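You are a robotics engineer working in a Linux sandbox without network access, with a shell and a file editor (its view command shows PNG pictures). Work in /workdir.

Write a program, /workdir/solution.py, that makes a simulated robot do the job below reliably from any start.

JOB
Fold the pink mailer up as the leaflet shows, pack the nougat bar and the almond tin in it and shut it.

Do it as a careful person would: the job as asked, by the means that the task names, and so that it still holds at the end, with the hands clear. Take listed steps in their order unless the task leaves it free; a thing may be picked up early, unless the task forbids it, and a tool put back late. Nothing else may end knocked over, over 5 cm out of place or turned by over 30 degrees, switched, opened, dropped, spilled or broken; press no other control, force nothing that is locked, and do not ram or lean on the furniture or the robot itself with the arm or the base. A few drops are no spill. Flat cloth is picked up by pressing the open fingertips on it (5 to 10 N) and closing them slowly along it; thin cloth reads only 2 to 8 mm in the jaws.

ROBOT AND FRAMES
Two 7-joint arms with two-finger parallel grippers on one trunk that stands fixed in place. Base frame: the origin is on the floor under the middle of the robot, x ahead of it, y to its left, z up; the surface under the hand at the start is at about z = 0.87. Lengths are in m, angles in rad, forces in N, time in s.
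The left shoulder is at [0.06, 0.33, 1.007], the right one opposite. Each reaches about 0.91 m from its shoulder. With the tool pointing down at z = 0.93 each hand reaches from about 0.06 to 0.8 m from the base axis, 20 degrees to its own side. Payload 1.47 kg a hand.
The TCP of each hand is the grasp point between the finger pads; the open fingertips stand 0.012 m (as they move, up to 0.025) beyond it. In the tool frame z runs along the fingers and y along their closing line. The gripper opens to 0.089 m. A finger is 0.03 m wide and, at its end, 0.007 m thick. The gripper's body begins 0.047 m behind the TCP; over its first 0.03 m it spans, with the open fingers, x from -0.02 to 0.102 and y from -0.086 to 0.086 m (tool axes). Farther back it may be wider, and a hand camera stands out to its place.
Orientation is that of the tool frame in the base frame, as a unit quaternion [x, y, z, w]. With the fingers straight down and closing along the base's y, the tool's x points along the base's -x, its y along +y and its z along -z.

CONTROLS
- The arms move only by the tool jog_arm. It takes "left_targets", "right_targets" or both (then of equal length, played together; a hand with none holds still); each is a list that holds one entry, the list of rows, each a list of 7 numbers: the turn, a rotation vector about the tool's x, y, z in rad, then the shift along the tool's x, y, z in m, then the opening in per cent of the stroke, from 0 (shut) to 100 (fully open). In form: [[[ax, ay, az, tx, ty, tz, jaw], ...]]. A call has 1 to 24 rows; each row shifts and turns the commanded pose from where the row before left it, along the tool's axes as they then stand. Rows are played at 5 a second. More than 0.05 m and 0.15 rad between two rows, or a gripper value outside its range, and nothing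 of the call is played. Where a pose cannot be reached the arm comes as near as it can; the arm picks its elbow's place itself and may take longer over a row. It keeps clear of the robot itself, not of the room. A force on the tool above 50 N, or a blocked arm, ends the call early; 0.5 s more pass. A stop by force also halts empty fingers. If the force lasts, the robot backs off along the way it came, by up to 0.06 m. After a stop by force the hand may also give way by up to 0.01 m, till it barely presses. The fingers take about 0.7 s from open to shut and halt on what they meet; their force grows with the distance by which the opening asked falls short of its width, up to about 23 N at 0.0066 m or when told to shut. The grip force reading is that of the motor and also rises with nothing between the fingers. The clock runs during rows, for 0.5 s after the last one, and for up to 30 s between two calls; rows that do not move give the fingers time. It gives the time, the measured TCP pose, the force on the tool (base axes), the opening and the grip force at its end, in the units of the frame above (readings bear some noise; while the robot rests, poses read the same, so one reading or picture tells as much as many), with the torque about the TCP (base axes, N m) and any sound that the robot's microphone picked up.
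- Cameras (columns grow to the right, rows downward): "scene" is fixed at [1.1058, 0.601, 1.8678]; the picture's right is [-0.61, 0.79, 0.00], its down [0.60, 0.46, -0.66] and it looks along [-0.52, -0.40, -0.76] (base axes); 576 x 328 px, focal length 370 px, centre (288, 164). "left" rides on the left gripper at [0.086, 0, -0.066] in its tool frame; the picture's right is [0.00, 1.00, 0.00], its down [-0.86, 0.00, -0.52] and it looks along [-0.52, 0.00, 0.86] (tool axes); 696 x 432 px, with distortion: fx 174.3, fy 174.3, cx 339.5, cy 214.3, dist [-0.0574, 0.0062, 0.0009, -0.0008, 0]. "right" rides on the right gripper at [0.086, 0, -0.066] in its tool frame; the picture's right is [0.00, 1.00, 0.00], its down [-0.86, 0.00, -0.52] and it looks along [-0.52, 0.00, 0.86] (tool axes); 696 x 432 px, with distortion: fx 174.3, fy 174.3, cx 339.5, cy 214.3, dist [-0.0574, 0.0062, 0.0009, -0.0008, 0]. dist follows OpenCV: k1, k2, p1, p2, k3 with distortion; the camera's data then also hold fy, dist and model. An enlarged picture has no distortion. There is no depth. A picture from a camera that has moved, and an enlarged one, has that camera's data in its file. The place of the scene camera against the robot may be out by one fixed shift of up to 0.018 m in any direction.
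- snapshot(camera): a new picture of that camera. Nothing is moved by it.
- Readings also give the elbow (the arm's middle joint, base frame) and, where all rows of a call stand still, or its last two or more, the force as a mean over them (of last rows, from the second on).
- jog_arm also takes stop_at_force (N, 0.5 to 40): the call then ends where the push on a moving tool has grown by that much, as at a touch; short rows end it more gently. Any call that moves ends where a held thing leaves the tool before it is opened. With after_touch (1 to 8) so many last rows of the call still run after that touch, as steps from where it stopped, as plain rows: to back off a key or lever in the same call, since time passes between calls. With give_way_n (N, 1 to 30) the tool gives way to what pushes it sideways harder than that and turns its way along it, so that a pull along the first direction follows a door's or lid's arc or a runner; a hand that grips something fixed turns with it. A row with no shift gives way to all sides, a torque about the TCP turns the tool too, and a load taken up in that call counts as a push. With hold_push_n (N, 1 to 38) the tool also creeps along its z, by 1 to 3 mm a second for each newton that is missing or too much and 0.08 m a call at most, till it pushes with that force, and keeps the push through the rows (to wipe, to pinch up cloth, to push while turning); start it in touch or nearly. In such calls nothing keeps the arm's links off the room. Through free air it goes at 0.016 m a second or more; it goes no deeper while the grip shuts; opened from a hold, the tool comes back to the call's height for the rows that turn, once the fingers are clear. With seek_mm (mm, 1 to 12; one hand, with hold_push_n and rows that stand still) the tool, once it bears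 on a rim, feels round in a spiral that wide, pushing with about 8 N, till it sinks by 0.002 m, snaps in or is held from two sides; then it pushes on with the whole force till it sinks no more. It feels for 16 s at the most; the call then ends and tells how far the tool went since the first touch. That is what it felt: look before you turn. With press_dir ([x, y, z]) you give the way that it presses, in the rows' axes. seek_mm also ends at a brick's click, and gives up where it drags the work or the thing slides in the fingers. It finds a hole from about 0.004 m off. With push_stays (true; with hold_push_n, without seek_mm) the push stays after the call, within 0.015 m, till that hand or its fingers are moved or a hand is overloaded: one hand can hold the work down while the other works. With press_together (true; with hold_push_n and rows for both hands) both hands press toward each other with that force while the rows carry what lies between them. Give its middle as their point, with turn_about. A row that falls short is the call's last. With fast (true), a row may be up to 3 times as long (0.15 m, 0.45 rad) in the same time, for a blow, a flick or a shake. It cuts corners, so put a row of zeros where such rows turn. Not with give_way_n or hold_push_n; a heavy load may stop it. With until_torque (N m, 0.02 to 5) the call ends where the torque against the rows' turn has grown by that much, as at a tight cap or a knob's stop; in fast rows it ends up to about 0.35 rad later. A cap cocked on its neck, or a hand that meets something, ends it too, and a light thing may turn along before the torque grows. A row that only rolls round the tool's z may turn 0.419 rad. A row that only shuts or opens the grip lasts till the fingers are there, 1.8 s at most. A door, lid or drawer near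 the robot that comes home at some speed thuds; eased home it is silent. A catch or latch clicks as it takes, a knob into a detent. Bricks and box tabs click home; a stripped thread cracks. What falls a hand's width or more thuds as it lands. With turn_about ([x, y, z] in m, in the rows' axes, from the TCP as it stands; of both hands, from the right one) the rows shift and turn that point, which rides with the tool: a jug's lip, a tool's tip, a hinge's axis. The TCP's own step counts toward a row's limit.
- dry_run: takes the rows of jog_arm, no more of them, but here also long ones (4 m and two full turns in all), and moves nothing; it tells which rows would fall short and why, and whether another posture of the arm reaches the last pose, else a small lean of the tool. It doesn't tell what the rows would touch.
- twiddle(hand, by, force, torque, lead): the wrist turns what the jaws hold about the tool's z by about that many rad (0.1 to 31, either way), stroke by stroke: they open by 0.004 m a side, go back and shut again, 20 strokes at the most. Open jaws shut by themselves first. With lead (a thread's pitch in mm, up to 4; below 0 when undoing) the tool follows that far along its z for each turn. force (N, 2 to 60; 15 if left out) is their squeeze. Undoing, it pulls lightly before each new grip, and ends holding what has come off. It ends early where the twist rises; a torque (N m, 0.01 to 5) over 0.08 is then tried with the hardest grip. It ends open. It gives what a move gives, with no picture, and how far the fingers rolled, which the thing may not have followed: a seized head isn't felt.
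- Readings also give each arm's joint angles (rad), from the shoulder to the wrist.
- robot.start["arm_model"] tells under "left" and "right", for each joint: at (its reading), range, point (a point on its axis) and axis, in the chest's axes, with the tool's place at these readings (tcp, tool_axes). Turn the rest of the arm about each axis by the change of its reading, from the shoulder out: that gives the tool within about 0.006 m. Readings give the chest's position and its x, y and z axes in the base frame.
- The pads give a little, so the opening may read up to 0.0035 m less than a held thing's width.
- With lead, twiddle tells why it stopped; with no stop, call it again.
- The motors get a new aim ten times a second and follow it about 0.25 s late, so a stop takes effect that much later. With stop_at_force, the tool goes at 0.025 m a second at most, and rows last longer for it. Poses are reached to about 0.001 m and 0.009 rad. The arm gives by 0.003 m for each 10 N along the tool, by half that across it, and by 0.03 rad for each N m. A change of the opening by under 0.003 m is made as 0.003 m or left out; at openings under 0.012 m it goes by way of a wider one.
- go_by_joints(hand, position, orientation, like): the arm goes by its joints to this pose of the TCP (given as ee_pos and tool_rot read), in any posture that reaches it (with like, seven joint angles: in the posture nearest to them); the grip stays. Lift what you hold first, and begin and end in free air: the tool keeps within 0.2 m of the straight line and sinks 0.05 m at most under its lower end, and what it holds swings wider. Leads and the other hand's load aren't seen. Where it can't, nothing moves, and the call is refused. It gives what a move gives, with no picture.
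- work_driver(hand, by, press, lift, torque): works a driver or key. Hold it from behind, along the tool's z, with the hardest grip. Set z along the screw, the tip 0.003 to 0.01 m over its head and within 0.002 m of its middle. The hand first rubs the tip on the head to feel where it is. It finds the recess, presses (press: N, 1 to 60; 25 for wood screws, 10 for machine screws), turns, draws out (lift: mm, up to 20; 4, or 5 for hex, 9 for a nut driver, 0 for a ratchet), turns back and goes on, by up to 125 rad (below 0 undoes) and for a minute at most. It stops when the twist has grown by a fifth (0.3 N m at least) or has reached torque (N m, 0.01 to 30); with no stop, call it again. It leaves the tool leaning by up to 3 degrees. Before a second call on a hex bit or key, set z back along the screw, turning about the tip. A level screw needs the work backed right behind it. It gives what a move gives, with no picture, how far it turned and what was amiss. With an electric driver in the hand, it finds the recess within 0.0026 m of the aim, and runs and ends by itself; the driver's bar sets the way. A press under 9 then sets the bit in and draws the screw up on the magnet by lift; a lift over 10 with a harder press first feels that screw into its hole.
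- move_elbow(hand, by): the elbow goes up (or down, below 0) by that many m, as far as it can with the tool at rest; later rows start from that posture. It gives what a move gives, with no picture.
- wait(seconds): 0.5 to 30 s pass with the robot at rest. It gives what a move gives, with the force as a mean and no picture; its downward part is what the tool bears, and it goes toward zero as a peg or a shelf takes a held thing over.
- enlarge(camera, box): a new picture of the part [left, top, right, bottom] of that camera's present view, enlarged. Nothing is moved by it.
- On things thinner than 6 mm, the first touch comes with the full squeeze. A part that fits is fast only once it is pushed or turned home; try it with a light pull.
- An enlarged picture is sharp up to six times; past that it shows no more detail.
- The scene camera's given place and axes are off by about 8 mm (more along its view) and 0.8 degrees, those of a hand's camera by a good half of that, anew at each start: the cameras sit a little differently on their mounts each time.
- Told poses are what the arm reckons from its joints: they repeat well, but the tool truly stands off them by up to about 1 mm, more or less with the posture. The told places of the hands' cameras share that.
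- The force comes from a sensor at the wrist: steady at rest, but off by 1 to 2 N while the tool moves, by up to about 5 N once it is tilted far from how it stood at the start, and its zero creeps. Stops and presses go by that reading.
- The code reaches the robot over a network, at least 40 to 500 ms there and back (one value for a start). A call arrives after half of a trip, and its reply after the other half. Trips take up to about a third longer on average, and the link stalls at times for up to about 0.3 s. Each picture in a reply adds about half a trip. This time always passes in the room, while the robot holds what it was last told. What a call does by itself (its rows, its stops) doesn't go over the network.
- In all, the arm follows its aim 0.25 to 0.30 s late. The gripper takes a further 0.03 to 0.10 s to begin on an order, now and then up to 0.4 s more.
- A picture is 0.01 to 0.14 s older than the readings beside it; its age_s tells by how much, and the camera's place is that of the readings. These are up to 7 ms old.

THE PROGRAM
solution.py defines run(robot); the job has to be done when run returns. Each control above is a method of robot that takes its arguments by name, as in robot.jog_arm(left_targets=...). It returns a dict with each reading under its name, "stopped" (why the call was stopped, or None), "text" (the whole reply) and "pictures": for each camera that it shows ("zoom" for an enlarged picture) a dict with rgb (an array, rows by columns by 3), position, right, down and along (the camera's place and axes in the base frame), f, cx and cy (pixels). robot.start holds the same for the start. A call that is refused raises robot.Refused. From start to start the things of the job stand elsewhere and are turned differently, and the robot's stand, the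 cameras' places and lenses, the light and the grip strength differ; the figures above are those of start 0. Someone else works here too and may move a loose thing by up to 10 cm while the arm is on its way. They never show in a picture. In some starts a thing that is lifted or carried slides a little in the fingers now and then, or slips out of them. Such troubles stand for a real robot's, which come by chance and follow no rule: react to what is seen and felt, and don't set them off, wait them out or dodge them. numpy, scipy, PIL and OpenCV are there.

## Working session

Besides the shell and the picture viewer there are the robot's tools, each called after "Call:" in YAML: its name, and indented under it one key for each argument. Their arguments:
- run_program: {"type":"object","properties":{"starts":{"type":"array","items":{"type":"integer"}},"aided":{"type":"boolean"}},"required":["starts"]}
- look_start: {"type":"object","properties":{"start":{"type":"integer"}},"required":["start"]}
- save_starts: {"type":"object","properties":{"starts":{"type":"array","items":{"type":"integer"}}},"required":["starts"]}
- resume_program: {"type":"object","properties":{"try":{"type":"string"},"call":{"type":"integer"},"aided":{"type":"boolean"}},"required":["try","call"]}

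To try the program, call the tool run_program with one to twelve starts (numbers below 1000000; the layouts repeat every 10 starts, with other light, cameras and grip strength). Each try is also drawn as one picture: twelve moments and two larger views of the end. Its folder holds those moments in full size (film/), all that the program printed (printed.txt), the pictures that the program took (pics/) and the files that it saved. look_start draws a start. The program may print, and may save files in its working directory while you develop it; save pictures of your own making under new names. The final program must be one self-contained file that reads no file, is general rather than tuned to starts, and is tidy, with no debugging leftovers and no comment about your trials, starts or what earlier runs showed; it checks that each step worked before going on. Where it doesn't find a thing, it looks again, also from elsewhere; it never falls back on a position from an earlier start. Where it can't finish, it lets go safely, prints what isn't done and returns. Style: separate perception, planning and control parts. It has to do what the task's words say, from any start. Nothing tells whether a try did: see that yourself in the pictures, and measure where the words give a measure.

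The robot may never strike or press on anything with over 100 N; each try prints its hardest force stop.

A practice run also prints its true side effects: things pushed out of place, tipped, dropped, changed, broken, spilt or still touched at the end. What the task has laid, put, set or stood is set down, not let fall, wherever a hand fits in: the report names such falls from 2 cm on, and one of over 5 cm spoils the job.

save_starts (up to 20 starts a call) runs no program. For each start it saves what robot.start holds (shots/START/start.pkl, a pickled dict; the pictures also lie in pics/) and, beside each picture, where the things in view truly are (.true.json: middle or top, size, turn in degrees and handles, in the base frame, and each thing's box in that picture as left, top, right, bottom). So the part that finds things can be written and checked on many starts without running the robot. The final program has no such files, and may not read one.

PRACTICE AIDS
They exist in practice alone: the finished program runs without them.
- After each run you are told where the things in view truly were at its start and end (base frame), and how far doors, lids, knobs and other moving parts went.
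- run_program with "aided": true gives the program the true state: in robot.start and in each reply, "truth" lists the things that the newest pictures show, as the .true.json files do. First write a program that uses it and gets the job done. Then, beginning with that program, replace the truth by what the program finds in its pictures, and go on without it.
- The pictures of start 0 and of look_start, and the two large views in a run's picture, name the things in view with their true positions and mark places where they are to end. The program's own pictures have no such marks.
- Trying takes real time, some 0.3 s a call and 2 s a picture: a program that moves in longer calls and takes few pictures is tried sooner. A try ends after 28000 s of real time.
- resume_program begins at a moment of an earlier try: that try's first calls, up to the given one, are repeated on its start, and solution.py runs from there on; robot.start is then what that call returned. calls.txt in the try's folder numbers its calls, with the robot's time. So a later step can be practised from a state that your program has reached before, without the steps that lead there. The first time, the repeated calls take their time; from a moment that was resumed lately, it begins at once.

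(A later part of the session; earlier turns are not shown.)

```bash
cd /workdir/dev && cat see.py
```

```text
# ----------------------------------------------------------------------------------------
# Perception: pictures
# ----------------------------------------------------------------------------------------

GRIPPER_BALLS = ((0.0, 0.0, -72.0, 52.0), (0.0, 0.0, -120.0, 62.0), (0.0, 0.0, -180.0, 60.0), (0.0, 0.0, -240.0, 60.0))
CAMERA_BALL = (72.0, 0.0, -72.0, 42.0)


def axes_of(picture):
    return Rotation.from_matrix(np.column_stack([picture[key] for key in ('right', 'down', 'along')])).as_matrix()


def distorted(lens, rays):
    """Pixels of rays that are given in a camera's axes."""
    x, y = (rays[..., k] / np.maximum(rays[..., 2], 1e-3) for k in (0, 1))
    if 'dist' in lens:
        k1, k2, p1, p2, k3 = lens['dist']
        r2 = np.minimum(x * x + y * y, 8.0)
        radial = 1.0 + r2 * (k1 + r2 * (k2 + r2 * k3))
        x, y = x * radial + 2.0 * p1 * x * y + p2 * (r2 + 2.0 * x * x), y * radial + p1 * (r2 + 2.0 * y * y) + 2.0 * p2 * x * y
    return np.stack([lens['f'] * x + lens['cx'], lens.get('fy', lens['f']) * y + lens['cy']], -1) - 0.5


def hand_balls(position, attitude, opening, whole):
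    """Balls (x, y, z, radius) that cover a gripper; unless `whole`, what its own camera sees of it."""
    balls = [(0.0, side * (opening / 2.0 + out), along, radius) for side in (-1.0, 1.0)
             for out, along, radius in ((4.0, 10.0, 17.0), (8.0, -12.0, 21.0), (14.0, -38.0, 25.0))]
    balls = np.array(balls + (list(GRIPPER_BALLS) + [CAMERA_BALL] if whole else [GRIPPER_BALLS[0]])) * MM
    return np.c_[position + balls[:, :3] @ attitude.T, balls[:, 3]]


def sample(image, pixels):
    flat = np.asarray(pixels, np.float32).reshape(-1, 2)
    rows = -(-len(flat) // 1024)
    padded = np.resize(flat, (rows, 1024, 2))
    values = cv2.remap(image, padded, None, cv2.INTER_LINEAR, borderMode=cv2.BORDER_REPLICATE)
    return values.reshape(rows * 1024, -1)[:len(flat)].reshape(np.shape(pixels)[:-1] + image.shape[2:])


class View:
    """A picture, the place of its camera, and the parts of the robot that may be in the way."""

    def __init__(self, picture, camera, tool, balls):
        self.picture, self.camera, self.tool, self.balls = picture, camera, tool, balls
        self.told = np.array(picture['position']), axes_of(picture)
        red, green, blue = cv2.split(cv2.GaussianBlur(np.asarray(picture['rgb'], np.float32), (0, 0), 0.9) + 12.0)
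        self.chroma = red + blue - 2.0 * green
        self.magenta, self.blue, self.light = np.log(red * blue / green ** 2), np.log(blue / red), np.log(red + green)
        self.pink = np.clip((self.magenta - 0.08) / 0.12, 0.0, 1.0)
        self.correct(np.zeros(6))

    def correct(self, error):
        """Allows for the camera's error on its mount: a shift (mm) and a turn (degrees) in tool axes."""
        self.position = self.told[0] + self.tool @ error[:3] * MM
        self.axes = from_rotvec(self.tool @ np.radians(error[3:])) @ self.told[1]

    def project(self, points):
        return distorted(self.picture, (points - self.position) @ self.axes)

    def votes(self):
        """1 where the picture is pink, -1 where it is not, and 0 on the robot and round the rim."""
        votes = 2.0 * self.pink - 1.0
        for *centre, radius in self.balls:
            way = np.array(centre) - self.position
            if way @ self.axes[:, 2] > radius:
                first = unit(np.cross(way, self.axes[:, 0]))
                ring = [centre + radius * turn(unit(way), angle) @ first for angle in np.arange(0.0, 6.2, 0.4)]
                cv2.fillConvexPoly(votes, self.project(np.array(ring)).clip(-5000, 5000).astype(np.int32), 0.0)
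        votes[[0, -1]], votes[:, [0, -1]] = 0.0, 0.0
        return votes

    def shows(self, points):
        """Which points lie in the picture and are not behind the robot."""
        pixels = self.project(points)
        inside = np.all((pixels > 3.0) & (pixels < np.array(self.pink.shape[::-1]) - 4.0), -1)
        rays, centres = points - self.position, self.balls[:, :3] - self.position
        part = np.clip(rays @ centres.T / np.sum(rays ** 2, -1)[..., None], 0.0, 1.0)
        misses = np.linalg.norm(part[..., None] * rays[..., None, :] - centres, axis=-1) > self.balls[:, 3]
        return inside & misses.all(-1) & (rays @ self.axes[:, 2] > 0.02)


# ----------------------------------------------------------------------------------------
# Perception: the mailer, by fitting the edges of its panels to the pictures
# ----------------------------------------------------------------------------------------

NAMES = list(PANELS)
LEEWAY = {'back': 3.0, 'lid': 8.0, 'tuck': 2.0}
WELL_COVERED = 0.8
Shape = namedtuple('Shape', 'box angles')


def panel_samples():
    """Points along the panels' outlines with their outward directions and, on a crease, the panel
    that turns about it; points on the panels' faces; and each panel as half planes."""
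    edges, faces, planes = [], [], np.tile([0.0, 0.0, -np.inf], (len(NAMES), 16, 1))
    for index, (name, panel) in enumerate(PANELS.items()):
        corners = panel.outline
        for first, last in zip(corners, np.roll(corners, -1, 0)):
            length = np.linalg.norm(last - first)
            out = np.array([last[1] - first[1], first[0] - last[0]]) / length
            out *= np.sign(out @ (first - corners.mean(0)))
            for part in (np.arange(int(length / 9.0)) + 0.5) / max(int(length / 9.0), 1):
                point = first + (last - first) * part
                creases = [k for k, (other, piece) in enumerate(PANELS.items()) if piece.parent and name in (other, piece.parent)
                           and abs((point - piece.pivot[:2]) @ piece.out[:2]) < 0.1]
                edges.append((index, *point, *out, creases[0] if creases else -1))
        hull = cv2.convexHull(corners.astype(np.float32))[:, 0].astype(float)
        for k, (first, last) in enumerate(zip(hull, np.roll(hull, -1, 0))):
            out = unit([last[1] - first[1], first[0] - last[0]])
            out *= np.sign(out @ (first - hull.mean(0)))
            planes[index, k] = *out, -out @ first
        low, high = corners.min(0) + 5.0, corners.max(0) - 5.0
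        grid = [np.linspace(a, b, 1 + int(abs(b - a) / 16.0)) for a, b in zip(low, high)]
        faces += [(index, x, y) for x in grid[0] for y in grid[1] if np.all(planes[index] @ (x, y, 1.0) < -3.0)]
    return np.array(edges), np.array(faces), planes


EDGES, FACES, HALF_PLANES = panel_samples()


def frames(shape):
    """Rotation and shift (mm) from each panel's flat place to the base frame."""
    rots, shifts = (np.array(column) for column in zip(*fold(shape.angles).values()))
    return shape.box.axes @ rots, shifts @ shape.box.axes.T + shape.box.origin / MM


def in_space(placing, panels, points):
    return (np.einsum('nij,nj->ni', placing[0][panels], points) + placing[1][panels]) * MM


def outline_points(shape):
    return in_space(frames(shape), EDGES[:, 0].astype(int), np.c_[EDGES[:, 1:3], np.zeros(len(EDGES))])


def in_sight(view, placing, samples):
    """Of these samples, those that the view shows: their rows, and their flat points on the face that is seen."""
    rots, shifts = placing
    panels = samples[:, 0].astype(int)
    eyes = np.einsum('pji,pj->pi', rots, view.position / MM - shifts) - CARD / 2.0 * UP
    flat = np.c_[samples[:, 1:3], CARD * (eyes[panels, 2] > 0.0)]
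    points = in_space(placing, panels, flat)
    distances = np.linalg.norm(points - view.position, axis=1) / MM
    local = np.einsum('pji,npj->npi', rots, points[:, None] / MM - shifts) - CARD / 2.0 * UP
    part = eyes[:, 2] / (eyes[:, 2] - local[..., 2] + 1e-9)
    hits = eyes[:, :2] + part[..., None] * (local[..., :2] - eyes[:, :2])
    within = (np.einsum('npi,pki->npk', hits, HALF_PLANES[..., :2]) + HALF_PLANES[..., 2]).max(-1) < 0.0
    hidden = within & (part > 0.0) & (part < 1.0 - 0.8 / distances[:, None]) & (panels[:, None] != np.arange(len(NAMES)))
    rows = np.flatnonzero(~hidden.any(1) & (np.abs(eyes[panels, 2]) > 0.1 * distances) & view.shows(points))
    return rows, flat[rows]


class Outline:
    """The edges of a shape that one view shows. A crease is an edge only from outside, and when it is bent."""

    def __init__(self, view, shape):
        placing = frames(shape)
        rows, flat = in_sight(view, placing, EDGES)
        creases = EDGES[rows, 5].astype(int)
        bends = np.array([shape.angles.get(name, 0.0) for name in NAMES])[creases]
        sharp = (creases < 0) | (np.where(flat[:, 2] > 0.0, -bends, bends) > 50.0)
        rows, self.flat = rows[sharp], flat[sharp]
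        self.view, self.panels, self.out = view, EDGES[rows, 0].astype(int), np.c_[EDGES[rows, 3:5], np.zeros(len(rows))]
        self.pixels = self.project(placing)
        tangents = self.project(placing, np.cross(UP, self.out)) - self.pixels
        self.lengths = np.linalg.norm(tangents, axis=1)
        self.tangents = tangents / self.lengths[:, None]
        normals = self.tangents[:, ::-1] * [1.0, -1.0]
        self.normals = normals * np.sign(np.sum(normals * (self.project(placing, self.out) - self.pixels), 1))[:, None]
        self.scales = view.picture['f'] * MM / np.linalg.norm(in_space(placing, self.panels, self.flat) - view.position, axis=1)

    def project(self, placing, offset=0.0):
        return self.view.project(in_space(placing, self.panels, self.flat + offset))

    def match(self, slack):
        """For each edge point, how far (mm) outward the picture has an edge, and how clear (0 to 1)
        that is; edges count the less, the further they lie beyond `slack` mm."""
        if not len(self.pixels):
            return np.zeros(0), np.zeros(0)
        reach = int(np.ceil(2.2 * slack * self.scales.max())) + 3
        across = np.arange(-reach, reach + 1.0)
        lines = self.pixels[:, None] + across[:, None] * self.normals[:, None]
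        chroma = np.mean([sample(self.view.chroma, lines + along * self.tangents[:, None]) for along in (-2.0, 0.0, 2.0)], 0)
        drop = (chroma[:, :-2] - chroma[:, 2:]) / (np.maximum(chroma[:, :-2], chroma[:, 2:]).clip(0.0) + 20.0)
        strength = np.maximum(drop, -0.5 * drop) * sample(self.view.pink, lines[:, :-2] - self.normals[:, None])
        before, peak, after = strength[:, :-2], strength[:, 1:-1], strength[:, 2:]
        offsets = (across[2:-2] + 0.5 * (after - before) / np.maximum(2.0 * peak - before - after, 1e-6)) / self.scales[:, None]
        clarity = np.where((peak >= before) & (peak > after), peak ** 2 / (peak ** 2 + 0.12 ** 2), 0.0)
        clarity = clarity * np.exp(-0.5 * np.minimum(offsets / slack, 9.0) ** 2)
        best = np.arange(len(clarity)), clarity.argmax(1)
        return offsets[best], clarity[best]


def agreement(views, shape, slack):
    """How well a shape fits: edges that are there count for it, missing edges and faces against it.
    Also gives the share of its edges that are there."""
    score, found, length = 0.0, 0.0, 1e-6
    for view in views:
        outline = Outline(view, shape)
        weights, (_, clarity) = outline.lengths / outline.scales, outline.match(slack)
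        placing = frames(shape)
        rows, flat = in_sight(view, placing, FACES)
        faces = sample(view.pink, view.project(in_space(placing, FACES[rows, 0].astype(int), flat))) if len(rows) else np.zeros(0)
        score += weights @ (clarity - 0.3) - 0.7 * np.sum(1.0 - faces)
        found, length = found + weights @ clarity, length + weights.sum()
    return score, found / length


def changed(shape, creases, change):
    """A shape shifted (mm), turned and with these creases bent further (degrees)."""
    box = Pose(*(shape.box.origin + [change[0] * MM, change[1] * MM, 0.0]), shape.box.yaw + np.radians(change[2]))
    return Shape(box, {**shape.angles, **{name: shape.angles.get(name, 0.0) + more for name, more in zip(creases, change[3:])}})


def edge_equations(view, shape, creases, slack):
    """An outline, the offsets of the picture's edges from it, their weights, and how the offsets go with the shape."""
    outline = Outline(view, shape)
    offsets, clarity = outline.match(slack)
    moves = [outline.project(frames(changed(shape, creases, 0.1 * step))) for step in np.eye(3 + len(creases))]
    return outline, offsets, clarity ** 2 * outline.lengths / outline.scales, edge_slopes(outline, moves)


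def edge_slopes(outline, moves):
    return np.column_stack([np.sum((pixels - outline.pixels) * outline.normals, 1) / outline.scales / 0.1 for pixels in moves])


def refine(views, shape, leeway, slacks=(6.0, 4.0, 2.5, 1.5, 1.5)):
    """Draws a shape onto the edges near it. `leeway` tells how far (degrees) each crease may be off."""
    creases = list(leeway)
    stiffness = np.diag(2.0 / np.array([10.0, 10.0, 4.0, *leeway.values()]) ** 2)
    total = np.zeros(len(stiffness))
    for slack in slacks:
        normal, pull = stiffness * slack, -stiffness @ total * slack
        for view in views:
            _, offsets, weights, slopes = edge_equations(view, shape, creases, slack)
            normal, pull = normal + slopes.T @ (weights[:, None] * slopes), pull + slopes.T @ (weights * offsets)
        change = np.linalg.solve(normal, pull)
        shape, total = changed(shape, creases, change), total + change
    return shape


def telltales(view, shape):
    """Points (mm, the box's frame) that should look pink, and points beside the outline that should not:
    there the view has neither a panel nor its mirror image in the table."""
    placing, outline = frames(shape), Outline(view, shape)
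    covered = np.zeros(view.pink.shape, np.float32)
    for index, panel in enumerate(PANELS.values()):
        corners = in_space(placing, [index] * len(panel.outline), np.c_[panel.outline, np.zeros(len(panel.outline))])
        for image in (corners, corners - 2.0 * (corners - TABLE_Z) * UP):
            cv2.fillPoly(covered, [view.project(image).clip(-5000, 5000).astype(np.int32)], 1.0)
    inside, outside = (in_space(placing, outline.panels, outline.flat + reach * outline.out) for reach in (-9.0, 9.0))
    free = sample(covered, view.project(outside)) < 0.5 if len(outside) else []
    return shape.box.local(inside[free][::2]), shape.box.local(outside[free][::2])


def search(views, shape, reach, turns):
    """The place that best covers the pink, up to `reach` mm from the shape's and at one of these turns (degrees)."""
    grid = np.arange(-reach, reach + 1.0, 10.0) * MM
    origins = shape.box.origin + np.stack(np.meshgrid(grid, grid, [0.0]), -1).reshape(-1, 3)
    scores = np.zeros((len(turns), len(origins)))
    for view in views:
        votes = view.votes()
        for sign, points in zip((1.0, -1.0), telltales(view, shape)):
            for row, angle in zip(scores, turns if len(points) else ()):
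                offsets = points @ turn(UP, shape.box.yaw + np.radians(angle)).T * MM
                row += sign * sample(votes, view.project(origins[:, None] + offsets)).sum(1)
    row, column = np.unravel_index(scores.argmax(), scores.shape)
    return Shape(Pose(*origins[column], shape.box.yaw + np.radians(turns[row])), shape.angles)


def coverage(views, shape):
    """The share of a shape's telltales that look as they should, less the share that do not."""
    votes = [sign * sample(view.votes(), view.project(shape.box.point(points)))
             for view in views for sign, points in zip((1.0, -1.0), telltales(view, shape)) if len(points)]
    return sum(part.sum() for part in votes) / (8.0 + sum(np.count_nonzero(part) for part in votes))


def sweep(views, shape, crease, low, high):
    """The shape with this crease at the angle that fits best; of like angles, the one expected."""
    expected = shape.angles.get(crease, 0.0)
    angles = np.append(np.arange(low, high + 1.0, 4.0), expected)
    shapes = [Shape(shape.box, {**shape.angles, crease: angle}) for angle in angles]
    scores = [agreement(views, trial, 3.0)[0] for trial in shapes] - 1.5 * np.tanh(np.abs(angles - expected) / 20.0)
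    return shapes[int(np.argmax(scores))]


def fit_mailer(views, shape, outcomes, swept, locked):
    """The mailer as the views show it. It was last seen as `shape`, and may since have been moved or have
    come to one of the `outcomes`; the creases in `swept` may stand at any angle, those `locked` are known."""
    def settled(trial):
        return refine(views, trial, {name: LEEWAY.get(name, 5.0) for name in trial.angles if name not in locked})

    def best(trials):
        scores = [agreement(views, trial, 2.5)[0] for trial in trials]
        return trials[int(np.argmax(np.array(scores) - 1.5 * np.arange(len(scores))))]

    def with_lid(trial):
        lid = trial.angles.get('lid')
        return trial if lid is None else sweep(views, trial, 'lid', lid - 28.0, lid + 28.0)

    def fitted(angles):
        first = Shape(shape.box, angles)
        elsewhere = search(views, first, 120.0, np.arange(-40.0, 41.0, 8.0))
        places = [first] if elsewhere.box.is_near(first.box, 11.0, 5.0) else [first, elsewhere]
        box = best([settled(with_lid(place)) for place in places]).box
        beside = [Pose(*box.point([x, 0.0, 0.0]), box.yaw) for x in (0.0, -8.0, 8.0)]
        box = best([settled(with_lid(Shape(place, angles))) for place in beside]).box
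        trial = best([settled(with_lid(Shape(box, guess))) for guess in guesses])
        for crease in swept:
            trial = sweep(views, trial, crease, -44.0, 116.0)
        return settled(trial)

    guesses, fits = [{**shape.angles, **outcome} for outcome in [*outcomes, {}]], []
    for angles in guesses:
        fits.append(fitted(angles))
        if coverage(views, fits[-1]) > WELL_COVERED:
            break
    return best(fits)


def calibrate(views, shape):
    """The place of the flat blank and the error of each hand's camera, from views of many sides."""
    stiffness = np.diag(1.0 / np.array([50.0, 50.0, 10.0] + 2 * ([3.0] * 3 + [0.3] * 3)) ** 2)
    total = np.zeros(15)
    for slack in (8.0, 6.0, 4.0, 2.5, 1.5, 1.2, 1.2):
        normal, pull = stiffness.copy(), -stiffness @ total
        for view in views:
            first = 3 + 6 * HANDS.index(view.camera)
            view.correct(total[first:first + 6])
            outline, offsets, weights, own = edge_equations(view, shape, [], slack)
            moves = []
            for step in np.eye(6):
                view.correct(total[first:first + 6] + 0.1 * step)
                moves.append(outline.project(frames(shape)))
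            slopes = np.zeros((len(offsets), 15))
            slopes[:, :3], slopes[:, first:first + 6] = own, edge_slopes(outline, moves)
            normal, pull = normal + slopes.T @ (weights[:, None] * slopes), pull + slopes.T @ (weights * offsets)
        change = np.linalg.solve(normal, pull)
        shape, total = changed(shape, [], change), total + change
    return shape, dict(zip(HANDS, total[3:].reshape(2, 6)))


# ----------------------------------------------------------------------------------------
# Perception: the bar and the tin, by the print on their tops
# ----------------------------------------------------------------------------------------


def square(half, step):
    line = np.arange(-int(half / step), int(half / step) + 1) * step
    return np.meshgrid(line, line)


def patch_mean(image, patch):
    return cv2.filter2D(image, -1, (patch / patch.sum()).astype(np.float32), borderType=cv2.BORDER_REPLICATE)


def bar_likeness(view, pixels, step):
    """A light label between two blue ends."""
    x, y = square(58.0, step)
    blue, light = np.clip((sample(view.blue, pixels) - np.median(view.blue)) / 0.6, 0.0, 1.0), sample(view.light, pixels)
    label, flanks = ((np.abs(x) < 43.0) & rows for rows in (np.abs(y) < 17.0, np.abs(np.abs(y) - 20.5) < 3.5))
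    ends = [(np.abs(x - side * 49.5) < 6.5) & (np.abs(y) < 17.0) for side in (-1.0, 1.0)]
    contrast = sum(np.tanh(patch_mean(light, label) - patch_mean(light, other)) for other in (flanks, ends[0] | ends[1]))
    return (np.minimum(*(patch_mean(blue, end) for end in ends)) - patch_mean(blue, label)) * (0.7 + 0.3 * contrast)


def tin_likeness(view, pixels, step):
    """A red disc that stands out from what is round it on all sides."""
    x, y = square(34.0, step)
    red, radius, bearing = np.clip(sample(view.magenta, pixels), -0.3, 1.5), np.hypot(x, y), np.arctan2(y, x)
    sectors = [np.cos(bearing - middle) > 0.7 for middle in np.arange(6) * np.pi / 3.0]
    rim = np.abs(radius - 25.0 - 1.5 * step) < 1.5 * step + 0.5
    steps_down = [patch_mean(red, (radius < 24.5) & (radius > 14.0) & sector) - patch_mean(red, rim & sector) for sector in sectors]
    return np.minimum(1.5 * np.min(steps_down, 0), np.mean(steps_down, 0))


LIKENESS = {BAR: bar_likeness, TIN: tin_likeness}


def spot_item(item, view, near, reach, step, turns):
    """What is most like an item, up to `reach` mm from `near` and at one of these turns from it, and how like."""
    x, y = square(reach + item.length / 2.0, step)
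    best = None, -np.inf
    for angle in turns if item is BAR else [0.0]:
        frame = Pose(*near.origin, near.yaw + np.radians(angle))
        points = frame.point(np.stack([x, y, np.full_like(x, item.height)], -1))
        likeness = np.where(np.hypot(x, y) <= reach, LIKENESS[item](view, view.project(points), step), -np.inf)
        at = np.unravel_index(likeness.argmax(), likeness.shape)
        if likeness[at] > best[1]:
            best = Pose(*frame.point([x[at], y[at], 0.0]), frame.yaw), likeness[at]
    return best


def best_sighting(item, views, near, reach):
    """Where the views show an item, up to `reach` mm from `near`, or None."""
    for view in views:
        rough, _ = spot_item(item, view, near, reach, 4.0, np.arange(0.0, 180.0, 8.0))
        spot, likeness = spot_item(item, view, rough, 10.0, 1.0, np.arange(-8.0, 8.1, 1.0))
        if likeness > 0.3:
            return spot
    return None


class Eyes:
    """Takes the pictures, and allows for how the hands' cameras sit on their mounts."""

    def __init__(self, robot, hands):
        self.robot, self.hands = robot, hands
        self.lenses = {hand: robot.start['pictures'][hand] for hand in HANDS}
        self.errors = {camera: np.zeros(6) for camera in (*HANDS, 'scene')}
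        self.mounts = {}
        for hand, picture in self.lenses.items():
            position, attitude = hands.pose(hand)
            self.mounts[hand] = (np.array(picture['position']) - position) @ attitude, attitude.T @ axes_of(picture)

    def view(self, picture, camera):
        balls = np.vstack([hand_balls(*self.hands.pose(hand), self.hands.opening(hand), hand != camera) for hand in HANDS])
        view = View(picture, camera, self.hands.pose(camera)[1] if camera in HANDS else np.eye(3), balls)
        view.correct(self.errors[camera])
        return view

    def snapshot(self, camera):
        return self.view(self.robot.snapshot(camera=camera)['pictures'][camera], camera)

    def photograph(self, hand, points):
        """An enlarged picture that holds these points."""
        position, attitude = self.hands.pose(hand)
        offset, axes = self.mounts[hand]
        pixels = distorted(self.lenses[hand], ((points - position) @ attitude - offset) @ axes)
        height, width = self.lenses[hand]['rgb'].shape[:2]
        left, top = np.clip(pixels.min(0) - 16.0, 0.0, [width - 60, height - 60])
        right, bottom = np.clip(pixels.max(0) + 16.0, [left + 59, top + 59], [width, height])
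        return self.view(self.robot.enlarge(camera=hand, box=[int(left), int(top), int(right), int(bottom)])['pictures']['zoom'], hand)
```

```bash
cd /workdir/dev && cat ctl.py; cat dbg.py x2.py r_full.py
```

```text
# ----------------------------------------------------------------------------------------
# Control: moving the hands
# ----------------------------------------------------------------------------------------

ROW_S = 0.2
MAX_ROWS = 24
STAY = (None, None, None)
TOUCHED, LOST, SHORT = 'changed by as much', 'left the tool', 'out of reach'


class Trouble(Exception):
    """A step did not go as it should."""


class Hands:
    """Plays tool paths on the robot and keeps track of what each hand was last told."""

    def __init__(self, robot):
        self.robot = robot
        self.reading = robot.start
        self.clicks = 0
        self.models = {hand: ArmModel(robot.start, hand) for hand in HANDS}
        self.aim = {hand: self.pose(hand) for hand in HANDS}
        self.jaw = {hand: min(STROKE, self.opening(hand)) for hand in HANDS}

    def pose(self, hand):
        return (np.array(self.reading[hand + '_ee_pos'], float),
                Rotation.from_quat(self.reading[hand + '_tool_rot']).as_matrix())

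    def opening(self, hand):
        return self.reading[hand + '_opening'] / MM

    def joints(self, hand):
        return np.array(self.reading[hand + '_joint angles'], float)

    def rest(self, seconds):
        self.reading = self.robot.wait(seconds=seconds)

    def take_bearings(self, hand):
        """Go on from where the hand truly is."""
        self.aim[hand] = self.pose(hand)

    def shifted(self, hand, offset):
        """A waypoint `offset` (mm, base axes) from the hand's aim."""
        return self.aim[hand][0] + np.asarray(offset, float) * MM, None, None

    def ease_off(self, hand, offset):
        """Leaves a contact by `offset` (mm, base axes) and takes fresh bearings in free air."""
        self.move(hand, [self.shifted(hand, offset)], speed=0.06, dwell=1, roughly=True)
        self.take_bearings(hand)

    def back_out(self, hand, millimetres):
        """Draws the fingers back along their own length."""
        self.ease_off(hand, -millimetres * self.aim[hand][1][:, 2])

    def spaced(self, hand, path, speed, spin):
        """One waypoint for each row along `path`, a list of (position, attitude, opening) in
        which None stands for "as before"."""
        marks = [(*self.aim[hand], self.jaw[hand])]
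        for waypoint in path:
            position, attitude, jaw = marks[-1]
            goal, goal_attitude, goal_jaw = (old if new is None else new for old, new in zip(marks[-1], waypoint))
            swing, twist = swing_of(attitude), twist_of(attitude)
            more_swing = swing_of(goal_attitude) - swing
            more_twist = self.roll_between(hand, (position, attitude), (goal, goal_attitude))
            count = int(np.ceil(max(1.0, np.linalg.norm(goal - position) / (speed * ROW_S),
                                    (np.linalg.norm(more_swing) + abs(more_twist)) / (spin * ROW_S)) - 1e-6))
            for part in np.arange(1, count + 1) / count:
                turned = from_rotvec(swing + more_swing * part) @ tool_attitude(np.degrees(twist + more_twist * part))
                marks.append((position + (goal - position) * part, turned, jaw + (goal_jaw - jaw) * part))
        return marks[1:]

    def rows(self, hand, marks):
        rows = []
        for (position, attitude, *_), (goal, goal_attitude, jaw) in zip([self.aim[hand]] + marks, marks):
            row = *rotvec(attitude.T @ goal_attitude), *(attitude.T @ (goal - position)), np.clip(100.0 * jaw / STROKE, 0.0, 100.0)
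            rows.append([float(value) if abs(value) > 1e-9 else 0.0 for value in row])
        return rows

    @staticmethod
    def roll_between(hand, first, second):
        """The roll from one pose to another that does not wind the last joint past its stop."""
        short = wrap(twist_of(second[1]) - twist_of(first[1]))
        if abs(short) < 0.6:
            return short

        def unwound(position, attitude):
            bearing = bearing_of(hand, position - 0.25 * attitude[:, 2])
            return bearing + wrap(twist_of(attitude) - bearing)

        return unwound(*second) - unwound(*first)

    def move(self, hand, path, **options):
        """Moves one hand along a path; tells whether a touch that was asked for ended it."""
        return self.move_together({hand: path}, **options)

    def move_together(self, paths, speed=0.2, spin=0.7, dwell=0, carrying=False, roughly=False, **options):
        """Fingers that touch card on both sides count for the robot as holding it, so its report that a moving
        hand has lost its grip is heeded only while `carrying`. A path followed `roughly` goes on where it falls short."""
        restarts = 0
        paths = {hand: list(path) + [STAY] * dwell for hand, path in paths.items()}
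        while any(paths.values()):
            paths = {hand: self.spaced(hand, path or [STAY], speed, spin) for hand, path in paths.items()}
            length = max(map(len, paths.values()))
            paths = {hand: marks + marks[-1:] * (length - len(marks)) for hand, marks in paths.items()}
            played = length // -(-length // MAX_ROWS)
            stopped = self.play({hand: marks[:played] for hand, marks in paths.items()}, options)
            if stopped and TOUCHED in stopped:
                return True
            if stopped:
                restarts += 1
                brushed = LOST in stopped and not carrying and any(hand + ' hand' in stopped for hand in paths)
                if restarts > 6 or not (brushed or SHORT in stopped and roughly):
                    raise Trouble(stopped)
                row = re.search(r'row (\d+)', stopped)
                played = (int(row.group(1)) if row else played) + (1 if SHORT in stopped else -1)
            paths = {hand: marks[played:] for hand, marks in paths.items()}
        return False

    def play(self, paths, options):
        """One call to the arms; gives the reason why it was stopped, or None."""
        targets = {hand + '_targets': [self.rows(hand, marks)] for hand, marks in paths.items()}
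        try:
            self.reading = self.robot.jog_arm(**targets, **options)
        except self.robot.Refused as refusal:
            raise Trouble(str(refusal)) from refusal
        lines = self.reading['text'].splitlines()
        self.clicks += sum(line.count('click') for line in lines if line.startswith('heard'))
        stopped = self.reading['stopped'] or next((line for line in lines if SHORT in line), None)
        for hand, marks in paths.items():
            self.aim[hand], self.jaw[hand] = marks[-1][:2], marks[-1][2]
            if stopped or 'hold_push_n' in options:
                self.take_bearings(hand)
        return stopped

    def feel_way(self, hand, path, newtons=8.0, **options):
        """Moves slowly along a path on which nothing should be."""
        if self.move(hand, path, stop_at_force=newtons, **options):
            raise Trouble(f'something is in the way of the {hand} hand')

    def push(self, hand, path, direction, newtons, **options):
        """Moves along a path while pushing toward `direction` (base axes) with a steady force."""
        way = self.aim[hand][1].T @ unit(direction)
        return self.move(hand, path, hold_push_n=float(newtons), press_dir=[float(v) for v in way], **options)

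    def go_plainly(self, hand, position, attitude):
        """Goes to a pose in the arm's plain posture, unless the arm has much that posture already or cannot."""
        plain = self.models[hand].posture(position, attitude)
        if plain is None or np.abs(plain - self.joints(hand)).max() < 0.3:
            return
        try:
            self.reading = self.robot.go_by_joints(hand=hand, position=position.tolist(), like=plain.tolist(),
                                                   orientation=Rotation.from_matrix(attitude).as_quat().tolist())
        except self.robot.Refused:
            return
        self.take_bearings(hand)


import pickle, os, sys
np.set_printoptions(precision=1, suppress=True, linewidth=200)
NAMED = {'front wall': 'front', 'back wall': 'back', 'lid': 'lid', 'tuck flap': 'tuck'}
for _s in SIDES:
    NAMED.update({f'{_s} front ear': f'{_s} front ear', f'{_s} back ear': f'{_s} back ear', f'{_s} outer wall': f'{_s} outer', f'{_s} wall top': f'{_s} top', f'{_s} inner wall': f'{_s} inner', f'{_s} lid wing': f'{_s} wing'})
def abbr(n): return n if ' ' not in n else ''.join(w[0] for w in n.split()).upper()
def true_angles(r):
    return {NAMED[t['name'][12:]]: t['now'] for t in r.get('truth', []) if t['name'][12:] in NAMED}
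def true_thing(r, name):
    return next((t for t in r.get('truth', []) if t['name'] == name), None)
def true_box(r):
    m = true_thing(r, 'pink mailer')
    if m is None: return None
    a = np.radians(m['yaw']); c = np.array(m['centre'][:2]); A = [np.zeros(2)]; B = [c]
    for t in r['truth']:
        n = NAMED.get(t['name'][12:])
        if n and PANELS[n].parent == 'floor':
            A.append(PANELS[n].pivot[:2] * MM); B.append(np.array(t['pivot'][:2]))
    A = np.array(A); B = np.array(B); ac = A - A.mean(0); bc = B - B.mean(0)
    w = 0.003
    a = np.arctan2((ac[:, 0] * bc[:, 1] - ac[:, 1] * bc[:, 0]).sum() + w * np.sin(a), (ac * bc).sum() + w * np.cos(a))
    o = B.mean(0) - turn(UP, a)[:2, :2] @ A.mean(0)
    return Pose(o[0], o[1], 0.87, a)
class Spy:
    """wraps the robot: logs every call"""
    def __init__(s, robot, first):
        s._r = robot; s.start = dict(robot.start); s.n = first; s.last = robot.start; s.known = {}; s.seen = {}; s.Refused = robot.Refused; s.job = None; s.t = 0.0; s.trace = [(first, 'start', h, robot.start[h + '_joint angles']) for h in HANDS]
        s.log = open('log.txt', 'w'); s.full = open('full.txt', 'w')
        if first:
            s.start['arm_model'] = pickle.load(open(f'/workdir/runs/{RESUME}/states.pkl', 'rb'))['arm_model']
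            s.start['pictures'] = {k: s.snapshot(camera=k)['pictures'][k] for k in HANDS}
    def __getattr__(s, name):
        def call(**kw):
            f = sys._getframe(1); chain = []
            while f:
                if type(f.f_locals.get('self')).__name__ == 'Dev' and f.f_code.co_name not in ('move', 'achieve', 'work', '<lambda>', '<genexpr>'): chain.append(f'{f.f_code.co_name}:{f.f_lineno - f.f_code.co_firstlineno}')
                f = f.f_back
            where = '<'.join(chain[:2])
            try: r = s.last = getattr(s._r, name)(**kw)
            except s.Refused as e: s.n += 1; s.say(f'  !! #{s.n} {where} {name} REFUSED', str(e)[:250]); raise
            s.n += 1; s.t = r.get('time_s', s.t)
            for t in r.get('truth', []): s.known[t['name']] = t
            known = ('time_s', 'left_', 'right_', 'chest', 'right joints', 'left joints')
            odd = [l for l in r['text'].split('\n') if not l.startswith(known) and 'changed by as much' not in l and 'times; it' not in l and l != 'taken' and not l.startswith(('stops so far', 'hardest press'))]
            loud = [l for l in odd if 'left the tool' not in l]
            if loud: s.say(f'  !! #{s.n} {where}', ' | '.join(loud)[:230])
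            box = s.job and s.job.box or Pose(0, 0, TABLE_Z, 0); out = ''
            for h in HANDS:
                if h + '_targets' in kw or kw.get('hand') == h:
                    R = Rotation.from_quat(r[h + '_tool_rot']).as_matrix(); o = r[h + '_opening'] / MM
                    out += f" {h[0]} tip={box.local(np.array(r[h + '_ee_pos']) + R[:, 2] * tip_length(o) * MM)} F={np.round(np.array(r[h + '_ft_force']) @ box.axes).astype(int)} op={o:.1f} el={r[h + '_elbow'][2] * 100:.0f} q={','.join(f'{np.degrees(q):.0f}' for q in r[h + '_joint angles'])}"
                    s.trace.append((s.n, where, h, r[h + '_joint angles'])); pickle.dump(s.trace, open('trace.pkl', 'wb'))
            now = {abbr(k): round(v) for k, v in true_angles(r).items()}; ch = {k: v for k, v in now.items() if abs(s.seen.get(k, 0) - v) > 1}; s.seen.update(ch)
            t = true_box(r)
            if t is not None and not t.is_near(box, 3.0, 1.5): out += f' off={box.local(t.origin)[:2]},{np.degrees(wrap(t.yaw - box.yaw)):.0f}'
            print(f'#{s.n} {s.t:.0f}s {where} {name if name != "jog_arm" else ""}{out}', ' '.join(f'{k}={v}' for k, v in ch.items()), 'STOP ' + r['stopped'][:40] if r.get('stopped') else '', file=s.full, flush=True)
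            return r
        return call
    def say(s, *a):
        print(*a, file=s.log, flush=True); print(*a, file=s.full, flush=True)

STATE = ('box', 'angles', 'locked', 'handle', 'load')
def pack_state(v):
    return ('pose', *v.origin, v.yaw) if isinstance(v, Pose) else v
class Dev(Job):
    def __init__(s, robot):
        first = CALL if 'left' not in robot.start.get('pictures', {}) or 'scene' not in robot.start['pictures'] else 0
        spy = Spy(robot, first); super().__init__(spy); s.robot = spy; spy.job = s; s.say = spy.say; s.k = 0; s.skip = None
        s.states = {'arm_model': spy.start['arm_model']}
        if first:
            st = pickle.load(open(f'/workdir/runs/{RESUME}/states.pkl', 'rb'))[first]
            s.box = Pose(*st['box']); s.angles, s.locked, s.handle, s.eyes.errors, s.skip = st['angles'], st['locked'], st['handle'], st['errors'], st['step']
            s.hands.aim, s.hands.jaw = st['aim'], st['jaw']
    def get_ready(s):
        if not s.skip: super().get_ready()
    def survey(s, elsewhere=False):
        if s.skip: return
        super().survey(elsewhere); s.say(f'#{s.robot.n} survey', s.box.origin[:2] * 1000, f'{np.degrees(s.box.yaw):.0f}')
    def achieve(s, step):
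        if s.skip and step.name != s.skip: return
        s.skip = None
        s.states[s.robot.n] = dict(step=step.name, box=(*s.box.origin, s.box.yaw), angles=dict(s.angles), locked=set(s.locked), handle=s.handle, errors=dict(s.eyes.errors), aim=dict(s.hands.aim), jaw=dict(s.hands.jaw))
        pickle.dump(s.states, open('states.pkl', 'wb'))
        s.say(f'== #{s.robot.n} {s.robot.t:.0f}s', step.name)
        def act():
            try: step.act()
            except Trouble as t: s.say(f'  TROUBLE #{s.robot.n}', str(t)[:200]); raise
        def done():
            d = step.done()
            if not d: s.say(f'  NOT DONE #{s.robot.n}', ' '.join(f'{abbr(k)}={v:.0f}' for k, v in sorted(s.angles.items())))
            return d
        super().achieve(step._replace(act=act, done=done))
        if step.name == STOP_AFTER: raise SystemExit
    def keep(s, tag, views, **more):
        s.k += 1; t = true_box(s.robot.last)
        vs = [dict(picture=dict(v.picture, rgb=cv2.imencode('.png', v.picture['rgb'])[1]), camera=v.camera, tool=v.tool, balls=v.balls) for v in views]
        pickle.dump(dict(tag=tag, n=s.robot.n, views=vs, true=t and (*t.origin, t.yaw), angles=true_angles({'truth': list(s.robot.known.values())}), errors=dict(s.eyes.errors),
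                         known=s.robot.known, **more), open(f'look{s.k:02d}.pkl', 'wb'))
        return t
    def look(s, outcomes=(), swept=()):
        if s.skip: return
        prior = dict(prior=(*s.box.origin, s.box.yaw), prior_angles=dict(s.angles), outcomes=outcomes, swept=swept, locked=set(s.locked))
        try: super().look(outcomes, swept)
        finally:
            t = s.keep('look', s.views, found=(*s.box.origin, s.box.yaw), found_angles=dict(s.angles), **prior)
            truth = true_angles({'truth': list(s.robot.known.values())}); p = Pose(*prior['prior'])
            err = '' if t is None else f'err={t.local(s.box.origin)[:2]},{np.degrees(wrap(s.box.yaw - t.yaw)):.1f}'
            named = set(swept) | {k for o in outcomes[:1] for k in o if 'ear' not in k}
            show = [k for k in sorted({*s.angles, *truth}) if k in named or (k in truth and abs(s.angle(k) - truth[k]) > 5.5)]
            s.say(f'#{s.robot.n} L{s.k}', ''.join(v.camera[0] for v in s.views), f'moved={p.local(s.box.origin)[:2]},{np.degrees(wrap(s.box.yaw - p.yaw)):.0f}', err, f'cov={coverage(s.views, Shape(s.box, s.angles)):.2f}',
                  ' '.join(f'{abbr(k)}={s.angle(k):.0f}' + (f'/{truth[k]:.0f}' if k in truth else '') for k in show))
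    def in_tray(s, item):
        p = super().in_tray(item); t = s.robot.known.get(item.name)
        s.keep('tray ' + item.name, s.tray_views + s.views, found=(*s.box.origin, s.box.yaw))
        s.say('   in tray', item.name, p, t and s.box.local(t['centre'])); return p
    def has_load(s):
        ok = super().has_load(); item, spot = s.load; t = s.robot.known.get(item.name); p, R = s.hands.pose(item.hand)
        print('   load', ok, f'{s.hands.opening(item.hand):.1f}', t and (np.array(t['centre']) - p) @ R / MM, file=s.robot.full); return ok
RESUME, CALL, STOP_AFTER = '', 0, None
def run(robot):
    e = Dev(robot)
    try: e.work()
    except SystemExit: pass
    except Exception:
        import traceback; e.say('CRASH', traceback.format_exc()[-900:]); print('CRASH')
    e.say(f'END #{e.robot.n} {e.robot.t:.0f}s')
```

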